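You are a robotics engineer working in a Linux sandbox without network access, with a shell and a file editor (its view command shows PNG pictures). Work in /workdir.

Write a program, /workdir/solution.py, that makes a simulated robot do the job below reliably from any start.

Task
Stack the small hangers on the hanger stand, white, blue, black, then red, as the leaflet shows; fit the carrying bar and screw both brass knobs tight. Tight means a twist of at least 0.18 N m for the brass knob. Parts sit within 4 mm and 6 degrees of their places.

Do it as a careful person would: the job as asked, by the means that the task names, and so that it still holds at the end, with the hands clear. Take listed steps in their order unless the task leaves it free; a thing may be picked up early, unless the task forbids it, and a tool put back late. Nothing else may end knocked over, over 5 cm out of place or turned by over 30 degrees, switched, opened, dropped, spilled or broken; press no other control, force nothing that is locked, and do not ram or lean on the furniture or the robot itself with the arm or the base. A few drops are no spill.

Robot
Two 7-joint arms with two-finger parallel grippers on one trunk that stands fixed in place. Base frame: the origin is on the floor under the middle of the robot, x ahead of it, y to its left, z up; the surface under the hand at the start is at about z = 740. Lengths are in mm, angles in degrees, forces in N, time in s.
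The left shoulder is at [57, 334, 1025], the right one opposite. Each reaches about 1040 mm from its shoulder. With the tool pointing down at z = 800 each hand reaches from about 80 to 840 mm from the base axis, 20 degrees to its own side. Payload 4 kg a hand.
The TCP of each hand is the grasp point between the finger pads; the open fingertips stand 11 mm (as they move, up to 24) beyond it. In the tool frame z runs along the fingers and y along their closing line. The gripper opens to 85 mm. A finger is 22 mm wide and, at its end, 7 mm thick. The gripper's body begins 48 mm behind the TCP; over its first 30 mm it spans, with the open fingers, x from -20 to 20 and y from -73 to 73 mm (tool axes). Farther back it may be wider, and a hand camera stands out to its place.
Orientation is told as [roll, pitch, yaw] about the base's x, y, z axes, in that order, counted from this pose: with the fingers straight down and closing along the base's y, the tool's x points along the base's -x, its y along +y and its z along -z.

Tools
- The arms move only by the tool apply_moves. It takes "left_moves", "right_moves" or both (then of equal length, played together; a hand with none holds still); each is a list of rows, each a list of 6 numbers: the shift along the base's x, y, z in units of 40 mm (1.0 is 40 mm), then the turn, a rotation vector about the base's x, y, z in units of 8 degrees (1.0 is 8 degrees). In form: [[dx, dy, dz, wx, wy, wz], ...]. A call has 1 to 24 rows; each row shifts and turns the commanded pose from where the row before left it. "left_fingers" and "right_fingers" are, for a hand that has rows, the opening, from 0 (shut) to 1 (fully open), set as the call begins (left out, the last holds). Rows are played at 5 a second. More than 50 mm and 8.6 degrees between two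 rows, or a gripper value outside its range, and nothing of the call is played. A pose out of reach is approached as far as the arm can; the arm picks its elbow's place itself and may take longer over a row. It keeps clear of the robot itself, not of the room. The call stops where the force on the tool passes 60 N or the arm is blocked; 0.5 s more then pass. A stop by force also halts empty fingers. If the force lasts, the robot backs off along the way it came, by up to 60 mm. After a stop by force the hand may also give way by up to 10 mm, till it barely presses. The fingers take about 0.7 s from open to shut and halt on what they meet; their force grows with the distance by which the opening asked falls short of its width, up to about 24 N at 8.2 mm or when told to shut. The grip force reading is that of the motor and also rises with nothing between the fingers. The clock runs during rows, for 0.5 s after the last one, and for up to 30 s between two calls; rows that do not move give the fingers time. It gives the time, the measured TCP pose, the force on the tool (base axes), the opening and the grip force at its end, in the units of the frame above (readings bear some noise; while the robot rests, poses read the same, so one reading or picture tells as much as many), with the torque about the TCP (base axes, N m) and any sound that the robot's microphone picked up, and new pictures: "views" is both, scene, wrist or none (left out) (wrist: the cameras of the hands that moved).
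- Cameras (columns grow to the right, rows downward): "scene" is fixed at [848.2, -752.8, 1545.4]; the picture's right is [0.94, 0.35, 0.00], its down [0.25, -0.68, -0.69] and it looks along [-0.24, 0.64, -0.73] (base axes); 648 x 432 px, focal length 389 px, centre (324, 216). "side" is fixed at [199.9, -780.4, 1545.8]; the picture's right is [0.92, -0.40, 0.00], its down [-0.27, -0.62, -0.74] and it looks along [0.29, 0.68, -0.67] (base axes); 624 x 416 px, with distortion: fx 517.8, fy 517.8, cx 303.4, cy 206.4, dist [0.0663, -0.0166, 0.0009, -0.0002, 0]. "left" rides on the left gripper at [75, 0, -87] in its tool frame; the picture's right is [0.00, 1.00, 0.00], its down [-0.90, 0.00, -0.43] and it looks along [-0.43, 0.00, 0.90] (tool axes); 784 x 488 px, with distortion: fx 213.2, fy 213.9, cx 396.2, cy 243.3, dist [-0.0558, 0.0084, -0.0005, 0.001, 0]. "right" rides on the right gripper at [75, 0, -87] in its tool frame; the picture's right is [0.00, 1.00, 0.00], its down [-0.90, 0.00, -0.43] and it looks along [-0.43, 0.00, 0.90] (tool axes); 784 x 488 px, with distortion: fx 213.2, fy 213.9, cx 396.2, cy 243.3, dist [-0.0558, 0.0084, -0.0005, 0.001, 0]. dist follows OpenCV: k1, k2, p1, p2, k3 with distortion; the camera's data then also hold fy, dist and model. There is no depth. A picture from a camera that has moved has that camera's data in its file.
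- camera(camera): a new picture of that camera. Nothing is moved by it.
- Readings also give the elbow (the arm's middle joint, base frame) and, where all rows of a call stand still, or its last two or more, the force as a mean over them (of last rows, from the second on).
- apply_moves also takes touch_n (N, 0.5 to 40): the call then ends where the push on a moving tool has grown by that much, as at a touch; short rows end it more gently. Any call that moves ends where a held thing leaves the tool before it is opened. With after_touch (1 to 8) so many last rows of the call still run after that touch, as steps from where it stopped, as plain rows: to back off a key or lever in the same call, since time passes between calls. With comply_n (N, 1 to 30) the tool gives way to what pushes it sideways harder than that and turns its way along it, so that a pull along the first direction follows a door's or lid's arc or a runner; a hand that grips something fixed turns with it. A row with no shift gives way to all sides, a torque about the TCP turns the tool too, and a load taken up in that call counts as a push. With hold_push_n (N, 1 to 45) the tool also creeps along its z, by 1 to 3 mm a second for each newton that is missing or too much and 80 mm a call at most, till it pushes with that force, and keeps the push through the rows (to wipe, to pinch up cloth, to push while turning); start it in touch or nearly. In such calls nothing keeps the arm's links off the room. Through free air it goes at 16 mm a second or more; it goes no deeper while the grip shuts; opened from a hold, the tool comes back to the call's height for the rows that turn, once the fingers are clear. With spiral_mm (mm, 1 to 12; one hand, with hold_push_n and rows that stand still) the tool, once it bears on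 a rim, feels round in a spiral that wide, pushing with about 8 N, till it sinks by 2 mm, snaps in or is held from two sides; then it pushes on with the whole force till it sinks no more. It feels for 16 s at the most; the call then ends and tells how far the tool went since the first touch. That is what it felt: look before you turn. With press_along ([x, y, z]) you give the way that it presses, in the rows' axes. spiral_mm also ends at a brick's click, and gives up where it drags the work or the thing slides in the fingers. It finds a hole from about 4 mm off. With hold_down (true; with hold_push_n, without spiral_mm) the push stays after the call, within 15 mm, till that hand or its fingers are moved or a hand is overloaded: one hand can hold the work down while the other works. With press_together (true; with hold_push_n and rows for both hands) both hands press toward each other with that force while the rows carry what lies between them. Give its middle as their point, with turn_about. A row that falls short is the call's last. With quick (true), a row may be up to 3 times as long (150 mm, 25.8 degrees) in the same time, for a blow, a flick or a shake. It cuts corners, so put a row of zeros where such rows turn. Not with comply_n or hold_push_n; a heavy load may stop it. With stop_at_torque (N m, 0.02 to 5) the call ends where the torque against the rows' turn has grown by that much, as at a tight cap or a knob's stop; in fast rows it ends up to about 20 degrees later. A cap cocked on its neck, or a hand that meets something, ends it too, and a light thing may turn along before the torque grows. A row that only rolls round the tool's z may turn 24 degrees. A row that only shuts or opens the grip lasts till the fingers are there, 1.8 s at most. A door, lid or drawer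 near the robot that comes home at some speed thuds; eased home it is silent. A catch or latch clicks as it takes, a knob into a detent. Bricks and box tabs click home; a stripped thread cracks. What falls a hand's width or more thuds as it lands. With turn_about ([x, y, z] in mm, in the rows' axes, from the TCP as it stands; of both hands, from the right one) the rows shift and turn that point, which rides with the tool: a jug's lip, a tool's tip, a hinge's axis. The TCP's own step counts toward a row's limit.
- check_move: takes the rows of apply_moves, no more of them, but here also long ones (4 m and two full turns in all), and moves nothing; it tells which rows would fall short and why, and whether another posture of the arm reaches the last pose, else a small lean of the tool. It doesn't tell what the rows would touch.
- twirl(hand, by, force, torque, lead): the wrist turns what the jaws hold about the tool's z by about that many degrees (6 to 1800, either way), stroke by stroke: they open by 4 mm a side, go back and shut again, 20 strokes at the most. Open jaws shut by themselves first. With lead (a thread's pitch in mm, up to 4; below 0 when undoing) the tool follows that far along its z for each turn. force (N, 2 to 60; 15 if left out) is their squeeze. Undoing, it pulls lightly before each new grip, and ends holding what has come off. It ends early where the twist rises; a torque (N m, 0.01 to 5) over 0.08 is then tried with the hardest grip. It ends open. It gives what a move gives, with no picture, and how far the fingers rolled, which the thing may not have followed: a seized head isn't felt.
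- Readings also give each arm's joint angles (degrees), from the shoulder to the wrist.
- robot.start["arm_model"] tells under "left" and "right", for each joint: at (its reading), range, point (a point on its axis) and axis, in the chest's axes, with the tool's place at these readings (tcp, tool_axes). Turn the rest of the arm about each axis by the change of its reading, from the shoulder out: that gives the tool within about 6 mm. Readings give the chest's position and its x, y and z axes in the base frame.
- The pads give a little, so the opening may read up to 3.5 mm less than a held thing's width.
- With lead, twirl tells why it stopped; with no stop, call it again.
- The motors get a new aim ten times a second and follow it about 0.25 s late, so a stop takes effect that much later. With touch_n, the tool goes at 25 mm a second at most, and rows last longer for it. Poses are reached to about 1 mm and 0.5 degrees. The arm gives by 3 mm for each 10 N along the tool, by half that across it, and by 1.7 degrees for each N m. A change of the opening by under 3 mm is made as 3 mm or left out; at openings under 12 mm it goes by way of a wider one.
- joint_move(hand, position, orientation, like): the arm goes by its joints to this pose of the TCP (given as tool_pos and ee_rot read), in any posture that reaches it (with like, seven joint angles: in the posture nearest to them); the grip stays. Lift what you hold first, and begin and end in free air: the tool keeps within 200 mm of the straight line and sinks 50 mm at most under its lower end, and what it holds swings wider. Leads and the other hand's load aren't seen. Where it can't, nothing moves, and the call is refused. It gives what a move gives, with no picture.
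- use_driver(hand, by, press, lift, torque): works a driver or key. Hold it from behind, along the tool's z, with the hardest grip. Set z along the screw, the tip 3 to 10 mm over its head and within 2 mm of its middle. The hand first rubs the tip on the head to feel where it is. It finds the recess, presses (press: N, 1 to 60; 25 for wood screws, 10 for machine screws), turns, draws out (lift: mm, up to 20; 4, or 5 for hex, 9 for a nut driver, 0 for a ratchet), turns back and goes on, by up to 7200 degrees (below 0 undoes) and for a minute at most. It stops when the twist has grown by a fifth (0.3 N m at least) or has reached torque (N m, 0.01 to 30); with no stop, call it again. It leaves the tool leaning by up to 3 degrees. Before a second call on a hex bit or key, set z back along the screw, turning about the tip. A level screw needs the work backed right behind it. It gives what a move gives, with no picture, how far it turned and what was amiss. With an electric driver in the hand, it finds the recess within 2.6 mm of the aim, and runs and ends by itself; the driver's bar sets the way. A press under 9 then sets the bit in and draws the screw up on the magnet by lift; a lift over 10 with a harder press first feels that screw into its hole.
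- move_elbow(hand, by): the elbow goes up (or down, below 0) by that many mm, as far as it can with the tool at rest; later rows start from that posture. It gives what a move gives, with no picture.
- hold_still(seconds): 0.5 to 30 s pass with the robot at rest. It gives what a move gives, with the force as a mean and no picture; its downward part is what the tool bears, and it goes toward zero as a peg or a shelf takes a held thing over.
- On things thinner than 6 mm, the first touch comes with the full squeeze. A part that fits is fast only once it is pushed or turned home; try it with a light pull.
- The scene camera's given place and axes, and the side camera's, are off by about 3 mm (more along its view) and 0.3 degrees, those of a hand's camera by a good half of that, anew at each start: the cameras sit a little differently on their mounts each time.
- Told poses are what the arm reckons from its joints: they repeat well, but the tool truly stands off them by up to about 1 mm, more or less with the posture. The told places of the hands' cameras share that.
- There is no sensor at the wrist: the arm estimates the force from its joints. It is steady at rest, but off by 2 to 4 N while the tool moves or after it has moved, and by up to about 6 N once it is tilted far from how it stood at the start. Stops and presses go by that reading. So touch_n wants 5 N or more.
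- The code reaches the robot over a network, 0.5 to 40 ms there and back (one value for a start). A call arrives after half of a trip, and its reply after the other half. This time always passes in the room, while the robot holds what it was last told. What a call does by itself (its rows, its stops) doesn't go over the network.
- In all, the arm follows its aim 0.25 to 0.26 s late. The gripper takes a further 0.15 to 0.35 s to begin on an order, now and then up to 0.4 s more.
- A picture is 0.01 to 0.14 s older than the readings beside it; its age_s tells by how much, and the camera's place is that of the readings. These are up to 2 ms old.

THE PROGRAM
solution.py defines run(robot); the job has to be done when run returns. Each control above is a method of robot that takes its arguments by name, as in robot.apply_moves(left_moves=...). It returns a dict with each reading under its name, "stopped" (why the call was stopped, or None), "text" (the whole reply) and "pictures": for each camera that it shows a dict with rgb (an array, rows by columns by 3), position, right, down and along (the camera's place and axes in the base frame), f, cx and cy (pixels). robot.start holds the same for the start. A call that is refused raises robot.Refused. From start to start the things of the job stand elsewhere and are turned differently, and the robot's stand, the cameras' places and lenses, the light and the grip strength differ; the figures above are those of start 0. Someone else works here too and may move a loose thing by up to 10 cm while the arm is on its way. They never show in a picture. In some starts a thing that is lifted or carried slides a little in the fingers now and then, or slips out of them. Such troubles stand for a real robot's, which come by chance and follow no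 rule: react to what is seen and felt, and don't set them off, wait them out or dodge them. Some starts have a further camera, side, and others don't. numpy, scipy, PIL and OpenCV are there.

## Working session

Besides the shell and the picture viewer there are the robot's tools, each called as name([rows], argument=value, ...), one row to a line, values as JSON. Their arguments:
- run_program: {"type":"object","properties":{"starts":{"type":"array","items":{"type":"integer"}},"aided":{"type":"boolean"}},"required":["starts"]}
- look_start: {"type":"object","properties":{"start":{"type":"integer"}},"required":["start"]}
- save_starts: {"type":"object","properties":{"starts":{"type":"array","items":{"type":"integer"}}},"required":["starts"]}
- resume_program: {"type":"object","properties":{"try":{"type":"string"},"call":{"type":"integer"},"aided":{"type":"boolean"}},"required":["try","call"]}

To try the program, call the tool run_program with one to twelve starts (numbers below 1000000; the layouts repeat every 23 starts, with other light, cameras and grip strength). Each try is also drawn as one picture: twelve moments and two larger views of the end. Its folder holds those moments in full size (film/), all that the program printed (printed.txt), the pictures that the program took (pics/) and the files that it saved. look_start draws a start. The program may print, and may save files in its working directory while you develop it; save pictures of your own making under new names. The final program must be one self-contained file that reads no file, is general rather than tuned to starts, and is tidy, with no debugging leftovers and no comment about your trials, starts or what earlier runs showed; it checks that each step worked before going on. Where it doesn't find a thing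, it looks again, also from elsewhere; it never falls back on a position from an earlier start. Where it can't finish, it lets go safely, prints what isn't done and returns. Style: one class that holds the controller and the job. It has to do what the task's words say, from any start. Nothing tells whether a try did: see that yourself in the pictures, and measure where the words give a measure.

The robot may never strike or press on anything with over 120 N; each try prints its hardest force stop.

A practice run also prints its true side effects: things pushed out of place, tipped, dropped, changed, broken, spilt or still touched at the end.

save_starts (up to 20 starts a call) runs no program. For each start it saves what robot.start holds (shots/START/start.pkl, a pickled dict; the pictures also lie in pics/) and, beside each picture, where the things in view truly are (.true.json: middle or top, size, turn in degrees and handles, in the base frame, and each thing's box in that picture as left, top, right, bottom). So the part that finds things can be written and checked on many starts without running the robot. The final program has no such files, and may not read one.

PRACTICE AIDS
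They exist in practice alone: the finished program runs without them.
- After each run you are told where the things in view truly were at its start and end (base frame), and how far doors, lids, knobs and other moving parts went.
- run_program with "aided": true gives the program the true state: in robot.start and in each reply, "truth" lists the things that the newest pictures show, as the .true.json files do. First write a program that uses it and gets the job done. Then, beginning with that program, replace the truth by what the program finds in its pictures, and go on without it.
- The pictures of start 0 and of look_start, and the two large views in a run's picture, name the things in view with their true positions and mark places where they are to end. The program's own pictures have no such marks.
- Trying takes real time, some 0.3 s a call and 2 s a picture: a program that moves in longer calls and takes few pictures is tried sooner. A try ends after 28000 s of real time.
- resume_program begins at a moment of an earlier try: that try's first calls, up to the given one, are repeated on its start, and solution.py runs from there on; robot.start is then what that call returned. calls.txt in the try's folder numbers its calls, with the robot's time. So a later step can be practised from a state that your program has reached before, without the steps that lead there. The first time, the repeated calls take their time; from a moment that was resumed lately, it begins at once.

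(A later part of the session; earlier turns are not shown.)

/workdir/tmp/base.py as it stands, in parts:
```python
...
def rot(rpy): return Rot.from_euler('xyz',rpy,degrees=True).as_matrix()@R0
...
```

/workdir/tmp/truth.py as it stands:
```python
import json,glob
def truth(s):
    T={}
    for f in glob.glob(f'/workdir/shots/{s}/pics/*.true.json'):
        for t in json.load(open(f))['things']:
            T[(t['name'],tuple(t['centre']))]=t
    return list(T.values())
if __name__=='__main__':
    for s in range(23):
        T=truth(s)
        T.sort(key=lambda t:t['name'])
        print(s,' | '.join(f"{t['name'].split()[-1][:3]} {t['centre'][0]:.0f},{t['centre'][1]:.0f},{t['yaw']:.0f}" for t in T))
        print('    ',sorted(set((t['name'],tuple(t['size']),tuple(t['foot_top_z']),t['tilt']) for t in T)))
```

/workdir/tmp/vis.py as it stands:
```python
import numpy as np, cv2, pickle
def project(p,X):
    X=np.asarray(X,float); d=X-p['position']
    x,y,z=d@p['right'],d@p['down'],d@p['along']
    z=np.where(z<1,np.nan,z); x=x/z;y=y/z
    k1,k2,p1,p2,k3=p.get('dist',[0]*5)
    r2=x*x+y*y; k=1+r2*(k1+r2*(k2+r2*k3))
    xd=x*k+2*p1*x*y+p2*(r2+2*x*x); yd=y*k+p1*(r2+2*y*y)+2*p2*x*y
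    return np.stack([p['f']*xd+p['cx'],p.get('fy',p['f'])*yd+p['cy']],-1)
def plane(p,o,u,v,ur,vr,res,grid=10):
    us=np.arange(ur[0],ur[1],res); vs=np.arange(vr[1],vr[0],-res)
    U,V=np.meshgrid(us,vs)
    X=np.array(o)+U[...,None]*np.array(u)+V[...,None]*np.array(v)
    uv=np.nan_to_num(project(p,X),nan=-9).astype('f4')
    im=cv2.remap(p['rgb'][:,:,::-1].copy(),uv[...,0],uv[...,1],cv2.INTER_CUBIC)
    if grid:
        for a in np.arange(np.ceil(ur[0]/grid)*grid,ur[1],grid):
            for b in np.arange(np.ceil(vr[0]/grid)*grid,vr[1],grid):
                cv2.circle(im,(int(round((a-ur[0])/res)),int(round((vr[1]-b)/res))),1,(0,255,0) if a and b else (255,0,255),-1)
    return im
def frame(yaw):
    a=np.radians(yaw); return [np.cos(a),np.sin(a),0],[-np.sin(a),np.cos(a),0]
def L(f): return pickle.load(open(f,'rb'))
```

View /workdir/tmp/a.png

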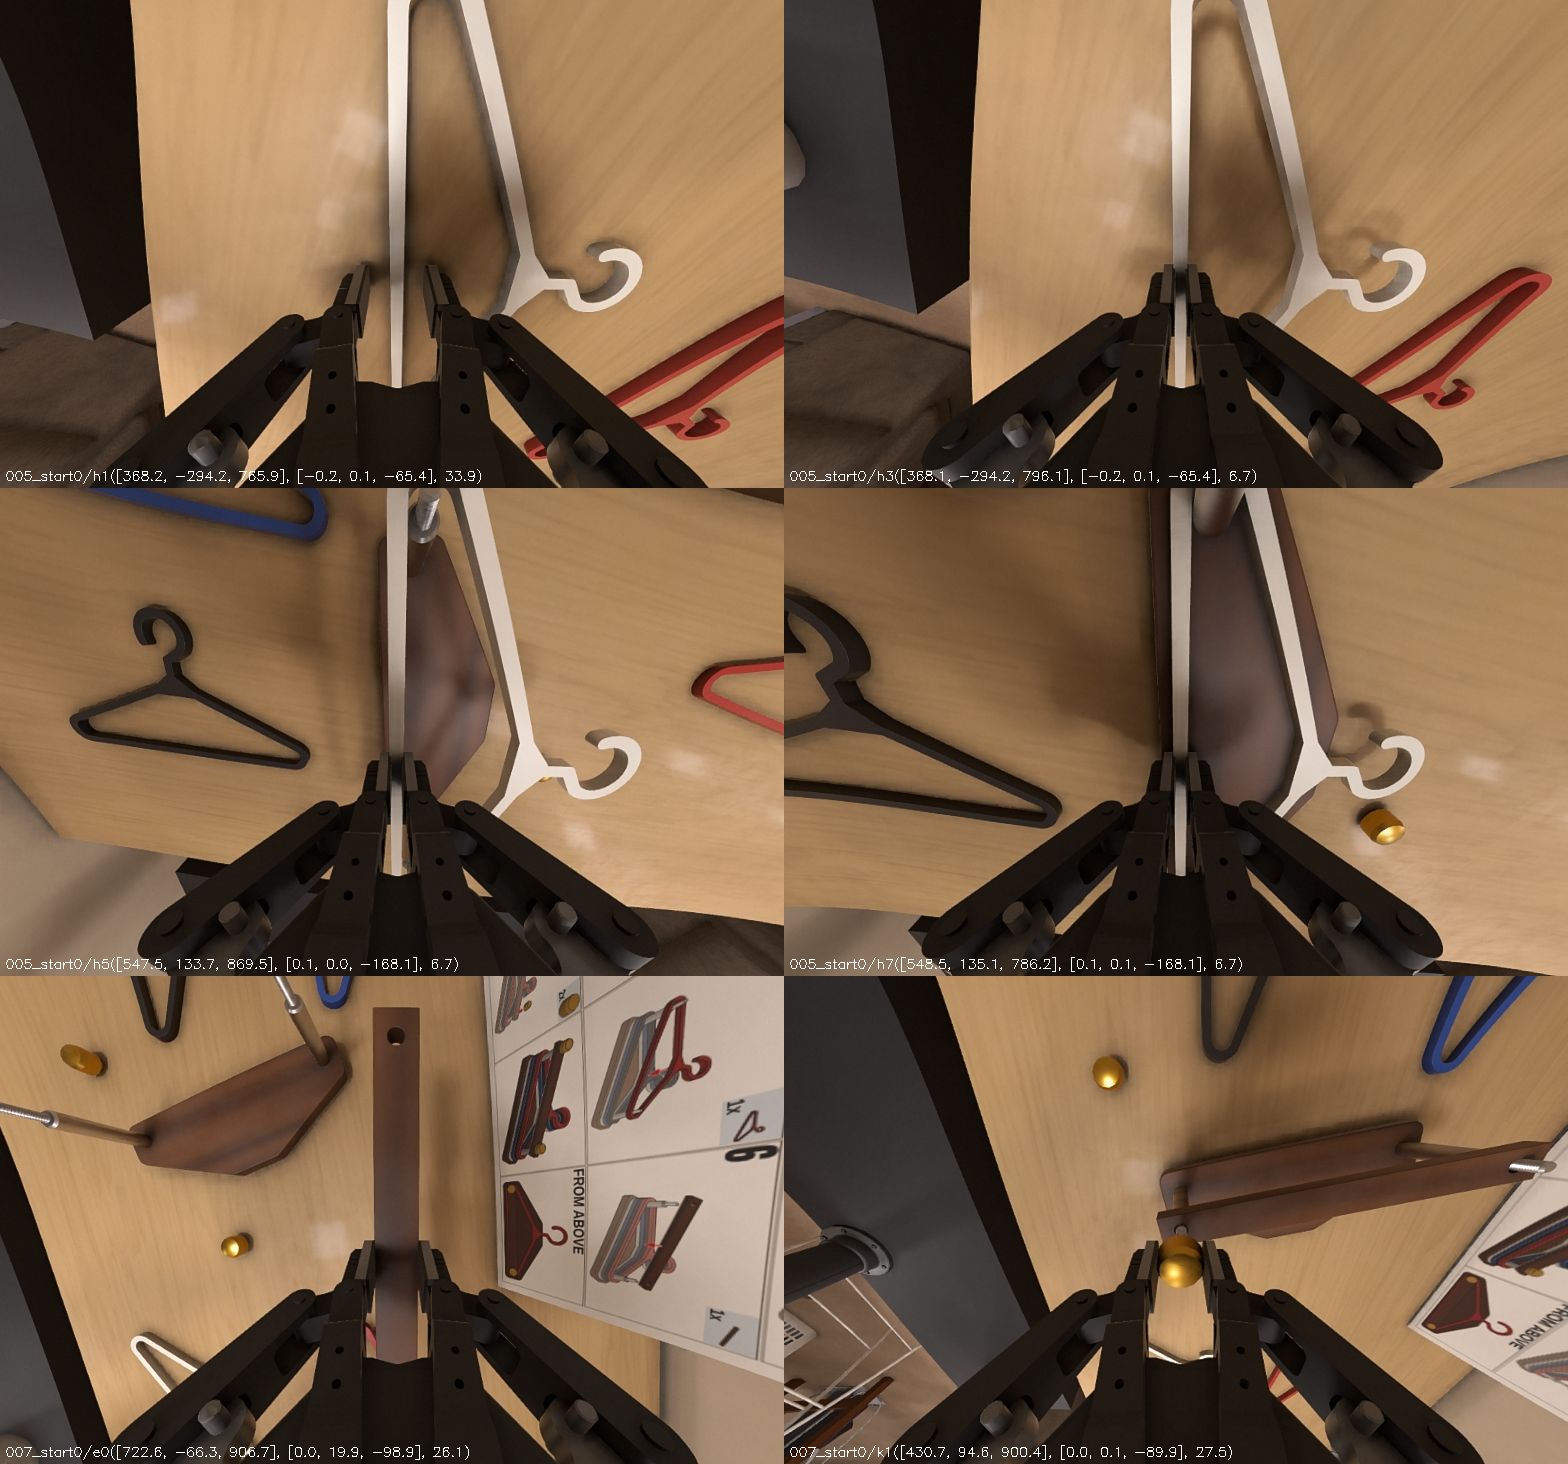

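```bash
cd /workdir; python3 - <<'E'
import sys; sys.path.insert(0,'tmp')
from vis import *
from base import rot
np.set_printoptions(precision=3,suppress=True,linewidth=150)
A=[]
for s in range(23):
    for f in (f'shots/{s}/start.pkl',f'runs/012_start{s}/v1.pkl',f'runs/012_start{s}/v2.pkl'):
        r=L(f)
        for h in('left','right'):
            p=r['pictures'][h]; R=rot(r[h+'_ee_rot'])
            A.append(np.r_[R.T@(p['position']-np.array(r[h+'_tool_pos'])),R.T@p['along'],R.T@p['right'],r[h+'_finger_gap'],r[h+'_tool_pos']])
A=np.array(A).reshape(23,3,2,-1)
for k in range(3):
    print(A[:,k].mean((0,1))[:10]); print(A[:,k].std((0,1))[:10])
print(p['position'],p['along'],{k:v for k,v in p.items() if k!='rgb'})
print(A[:6,1,0,10:])
print(r['text'][:1500])
print(r.keys())
E
```

```text
[ 75.126   0.065 -87.515  -0.43    0.      0.903  -0.      1.     -0.     85.178]
[0.44  0.422 0.254 0.001 0.001 0.    0.001 0.    0.001 0.088]
[ 75.136   0.064 -87.561  -0.43   -0.      0.903   0.      1.      0.     85.178]
[0.491 0.398 0.23  0.001 0.001 0.    0.001 0.    0.001 0.088]
[ 74.98    0.023 -87.521  -0.43   -0.      0.903  -0.      1.      0.     85.178]
[0.409 0.375 0.304 0.001 0.001 0.    0.001 0.    0.001 0.088]
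[ 571.5 -223.6 1066.9] [ 0.702 -0.121 -0.702] {'position': array([ 571.5, -223.6, 1066.9]), 'right': array([0.172, 0.985, 0.002]), 'down': array([ 0.691, -0.122,  0.712]), 'along': array([ 0.702, -0.121, -0.702]), 'f': 213.2, 'cx': 396.2, 'cy': 243.3, 'fy': 213.9, 'dist': array([-0.056,  0.008, -0.001,  0.001,  0.   ]), 'model': 'radial', 'age_s': 0.035}
[[ 469.8  240.3 1039.9]
 [ 470.1  240.6 1039.6]
 [ 470.2  239.2 1040.5]
 [ 469.7  240.2 1040.5]
 [ 469.8  239.7 1039.7]
 [ 469.9  239.4 1040.1]]
time: 5.1
left_tool_pos: [669.9, 240.0, 1010.2]
left_ee_rot: [-0.1, -19.9, 10.1]
left_force: [-1.1, -0.6, 0.3]
left_mean force: [-0.64, -0.73, 0.24]
left_ft_torque: [0.08, -0.13, 0.08]
left_finger_gap: 85.2
left_grip_force: 0.0
left_joint angles: [-6.7, 34.8, -33.6, 74.1, 32.2, 61.0, 138.6]
left_elbow: [295.2, 363.9, 1372.1]
right_tool_pos: [670.4, -240.5, 1010.3]
right_ee_rot: [0.1, -19.9, -10.0]
right_force: [1.2, 1.0, -0.5]
right_mean force: [1.17, 0.61, -0.43]
right_ft_torque: [-0.51, 0.1, -0.13]
right_finger_gap: 85.2
right_grip_force: 0.0
right_joint angles: [-6.5, 34.7, -32.9, 74.1, 31.8, 60.7, 139.1]
right_elbow: [294.0, -363.1, 1372.9]
left joints allow a turn about the tool's z of: [50.0, -360.0]
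right joints allow a turn about the tool's z of: [360.0, -50.0]
chest position: [0.2, -0.0, 1024.9]
chest axes: [[1.0, 0.0, 0.0], [0.0, 1.0, 0.0], [0.0, 0.0, 1.0]]
dict_keys(['stopped', 'text', 'time', 'left_tool_pos', 'left_ee_rot', 'left_force', 'left_mean force', 'left_ft_torque', 'left_finger_gap', 'left_grip_force', 'left_joint angles', 'left_elbow', 'right_tool_pos', 'right_ee_rot', 'right_force', 'right_mean force', 'right_ft_torque', 'right_finger_gap', 'right_grip_force', 'right_joint angles', 'right_elbow', "left joints allow a turn about the tool's z of", "right joints allow a turn about the tool's z of", 'chest position', 'chest axes', 'truth', 'pictures'])
```

```bash
cd /workdir; python3 - <<'E'
import sys,glob; sys.path.insert(0,'tmp')
from vis import *
from base import rot
np.set_printoptions(precision=2,suppress=True,linewidth=170)
for s in range(6):
    for h in('left','right'):
        o=[]
        for f in (f'shots/{s}/start.pkl',f'runs/012_start{s}/v1.pkl',f'runs/012_start{s}/v2.pkl'):
            r=L(f); p=r['pictures'][h]; R=rot(r[h+'_ee_rot'])
            o.append(R.T@(p['position']-np.array(r[h+'_tool_pos'])))
        print(s,h,*o)
for f in sorted(glob.glob('runs/005_start0/h*.pkl')+glob.glob('runs/007_start0/*.pkl')):
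    p=L(f); R=rot(p['tool'][1]); print(f,p['tool'][:2],R.T@(p['position']-p['tool'][0]),p['age_s'])
E
```

```text
0 left [ 75.75  -0.07 -87.53] [ 75.96  -0.01 -87.7 ] [ 75.67   0.37 -88.28]
0 right [ 74.85   0.   -87.53] [ 75.     0.16 -87.43] [ 74.68   0.33 -87.15]
1 left [ 75.6  -0.9 -87.8] [ 75.62  -0.66 -87.8 ] [ 75.39  -0.36 -87.88]
1 right [ 75.35   0.28 -87.13] [ 74.98   0.24 -87.43] [ 74.9    0.24 -87.57]
2 left [ 75.7    0.15 -87.7 ] [ 75.67   0.51 -87.83] [ 75.59   0.36 -87.96]
2 right [ 75.     0.17 -87.6 ] [ 74.88   0.26 -87.5 ] [ 74.87  -0.17 -87.32]
3 left [ 75.3    0.47 -87.4 ] [ 75.15   0.71 -87.76] [ 74.91   0.65 -87.92]
3 right [ 75.1    0.07 -87.3 ] [ 75.01  -0.09 -87.26] [ 75.05  -0.08 -87.07]
4 left [ 75.64  -1.08 -88.13] [ 75.7   -0.55 -88.07] [ 75.21  -0.33 -88.03]
4 right [ 75.     0.07 -87.3 ] [ 75.32   0.09 -87.07] [ 74.8   -0.   -87.33]
5 left [ 74.3   0.2 -87.4] [ 74.11   0.14 -87.73] [ 74.27  -0.09 -87.4 ]
5 right [ 75.15  -0.2  -87.13] [ 75.47  -0.18 -87.56] [ 75.42  -0.51 -87.47]
runs/005_start0/h0.pkl ([368.4, -293.4, 819.9], [-0.2, 0.1, -65.4]) [ 75.08   0.12 -87.67] 0.018
runs/005_start0/h1.pkl ([368.2, -294.2, 765.9], [-0.2, 0.1, -65.4]) [ 75.12   0.26 -87.27] 0.035
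runs/005_start0/h2.pkl ([368.2, -294.2, 766.0], [-0.2, 0.1, -65.4]) [ 75.17   0.39 -87.27] 0.042
runs/005_start0/h3.pkl ([368.1, -294.2, 796.1], [-0.2, 0.1, -65.4]) [ 75.07  -0.1  -87.37] 0.037
runs/005_start0/h4.pkl ([547.3, 134.0, 905.7], [0.1, 0.0, -168.1]) [ 75.33   0.08 -87.3 ] 0.045
runs/005_start0/h5.pkl ([547.5, 133.7, 869.5], [0.1, 0.0, -168.1]) [ 75.28  -0.13 -87.4 ] 0.036
runs/005_start0/h6.pkl ([547.3, 133.9, 844.1], [0.1, 0.0, -168.1]) [ 75.65  -0.46 -87.4 ] 0.033
runs/005_start0/h7.pkl ([548.5, 135.1, 786.2], [0.1, 0.1, -168.1]) [ 74.9   -0.04 -87.47] 0.031
runs/005_start0/h8.pkl ([547.4, 134.0, 916.0], [0.1, 0.1, -168.2]) [ 75.13   0.19 -87.27] 0.038
runs/007_start0/d0.pkl ([787.9, -24.7, 779.6], [0.3, -30.1, 14.9]) [ 74.71  -0.02 -87.  ] 0.016
runs/007_start0/d1.pkl ([793.7, -66.5, 768.1], [0.3, -30.0, 14.9]) [ 74.88   0.22 -87.11] 0.038
runs/007_start0/e0.pkl ([722.6, -66.3, 906.7], [0.0, 19.9, -98.9]) [ 75.34   0.04 -87.37] 0.023
runs/007_start0/e1.pkl ([541.0, 118.5, 902.2], [0.1, 20.0, -168.1]) [ 75.42  -0.21 -87.48] 0.017
runs/007_start0/e2.pkl ([541.0, 118.8, 862.0], [0.1, 20.1, -168.1]) [ 75.3    0.04 -87.34] 0.047
runs/007_start0/k0.pkl ([512.0, -52.9, 766.2], [0.1, 0.1, -90.0]) [ 75.15   0.05 -87.17] 0.034
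runs/007_start0/k1.pkl ([430.7, 94.6, 900.4], [0.0, 0.1, -89.9]) [ 75.15   0.33 -87.17] 0.043
runs/007_start0/k2.pkl ([431.2, 94.9, 881.3], [0.1, 0.1, -90.0]) [ 75.15   0.15 -87.17] 0.035
```

```bash
cd /workdir; cat > tmp/col.py <<'E'
import sys; sys.path.insert(0,'tmp')
from vis import *
from truth import truth
import numpy as np
def mask(p):
    m=np.full(p['rgb'].shape[:2],255,np.uint8)
    cv2.fillPoly(m,[np.array([(290,255),(500,255),(600,330),(735,488),(60,488),(195,330)])],0)
    return m
def feats(p):
    xs=np.arange(230,1000,3.); ys=np.arange(-620,700,3.)
    X=np.stack(np.broadcast_arrays(xs[:,None],ys[None,:],750.),-1)
    uv=np.nan_to_num(project(p,X),nan=-9).astype('f4')
    c=np.log(cv2.remap(p['rgb'].astype('f4'),uv[...,0],uv[...,1],cv2.INTER_LINEAR)+8)
    d=X-p['position']; dist=np.linalg.norm(d,axis=-1)
    m=(cv2.remap(mask(p),uv[...,0],uv[...,1],cv2.INTER_NEAREST)>0)&(-d[...,2]/dist>.45)
    f=np.stack([c.mean(-1),c[...,0]-c[...,1],c[...,2]-c[...,1]],-1)
    core=m&(np.abs(X[...,1])<480)&(X[...,0]<830)&(X[...,0]>270)
    g=np.median(f[core],0); ref=g
    for it in range(2):
        w=(np.exp(-.5*(((f-ref)/[.25,.06,.08])**2).sum(-1))*m).astype('f4')
        bl=lambda a:cv2.blur(cv2.blur(a,(21,21)),(21,21))
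        ref=(bl(f*w[...,None])+.01*g)/(bl(w)[...,None]+.01)
    return X,(f-ref).astype('f4'),m,g
if __name__=='__main__':
    S={k:[] for k in('table','white','blue','black','red','stand','bar','brass')}
    G=[]
    for s in range(23):
        T=truth(s)
        for v in('v1','v2'):
            r=L(f'runs/012_start{s}/{v}.pkl')
            for h in('left','right'):
                X,f,m,g=feats(r['pictures'][h]); G.append(g)
                def at(P):
                    i=((P-[230,-620])/3).round().astype(int); k=(i>=0).all(1)&(i<f.shape[:2]).all(1); i=i[k]
                    return f[i[:,0],i[:,1]][m[i[:,0],i[:,1]]]
                H=sorted([t for t in T if t['name']=='small hanger'],key=lambda t:(t['centre'][1]>0,t['centre'][0]))
                for t,n in list(zip(H,('white','red','black','blue')))+[(t,{'hanger stand':'stand','carrying bar':'bar','brass knob':'brass'}[t['name']]) for t in T if t['name'] in('hanger stand','carrying bar','brass knob')]:
                    u,w=[np.array(a[:2]) for a in frame(t['yaw'])]; c=np.array(t['centre'][:2])
                    xs=np.linspace(-110,110,30)[:,None]
                    if n=='stand': P=np.r_[c+xs*.8*u-15*w,c+xs*.8*u-35*w]
                    elif n=='bar': P=c+xs*u
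                    elif n=='brass': P=c+np.random.uniform(-7,7,(20,2))
                    else: P=np.r_[c+xs*u-73.5*w,c+xs*u+(8.7-(abs(xs)-0)*.45)*w]
                    S[n].append(at(P))
                S['table'].append(at(np.random.uniform([280,-450],[820,480],(60,2))))
    np.set_printoptions(precision=2,suppress=True)
    print('table colour',np.percentile(G,[0,50,100],axis=0))
    im=np.full((500,1500,3),255,np.uint8)
    col=dict(table=(0,200,0),white=(200,200,0),blue=(255,0,0),black=(0,0,0),red=(0,0,255),stand=(255,0,255),bar=(120,60,160),brass=(0,160,255))
    for k,v in S.items():
        v=np.concatenate(v); print(k,len(v),np.percentile(v,[10,50,90],axis=0).T.tolist().__repr__()[:0],*np.percentile(v,[10,50,90],axis=0).T)
        for q in v[np.random.choice(len(v),1500)]:
            for j,(a,b) in enumerate(((0,1),(0,2),(1,2))):
                cv2.circle(im,(int(j*500+(330 if a==0 else 220)+q[a]*160),int(250-q[b]*160)),1,col[k],-1)
    cv2.imwrite('tmp/a.png',im)
E
python3 tmp/col.py
```

```text
table colour [[ 4.33  0.2  -0.44]
 [ 4.59  0.28 -0.37]
 [ 5.    0.36 -0.28]]
table 3026  [-0.48 -0.    0.04] [-0.02  0.    0.06] [-0.02  0.    0.08]
white 3051  [0.17 0.49 0.55] [-0.17 -0.16 -0.09] [0.16 0.24 0.26]
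blue 2807  [-0.41 -0.32 -0.11] [-0.49 -0.35 -0.12] [0.4  0.78 0.88]
black 2689  [-0.98 -0.88 -0.4 ] [-0.14 -0.07 -0.02] [0.07 0.19 0.28]
red 3198  [-0.48 -0.39 -0.22] [0.28 0.61 0.73] [0.04 0.12 0.18]
stand 4306  [-0.65 -0.49 -0.13] [0.   0.11 0.17] [-0.02  0.04  0.1 ]
bar 1575  [-0.72 -0.61 -0.48] [0.09 0.13 0.16] [0.01 0.06 0.1 ]
brass 1978  [-0.86 -0.51  0.33] [-0.07  0.12  0.2 ] [-1.1  -0.83 -0.34]
```

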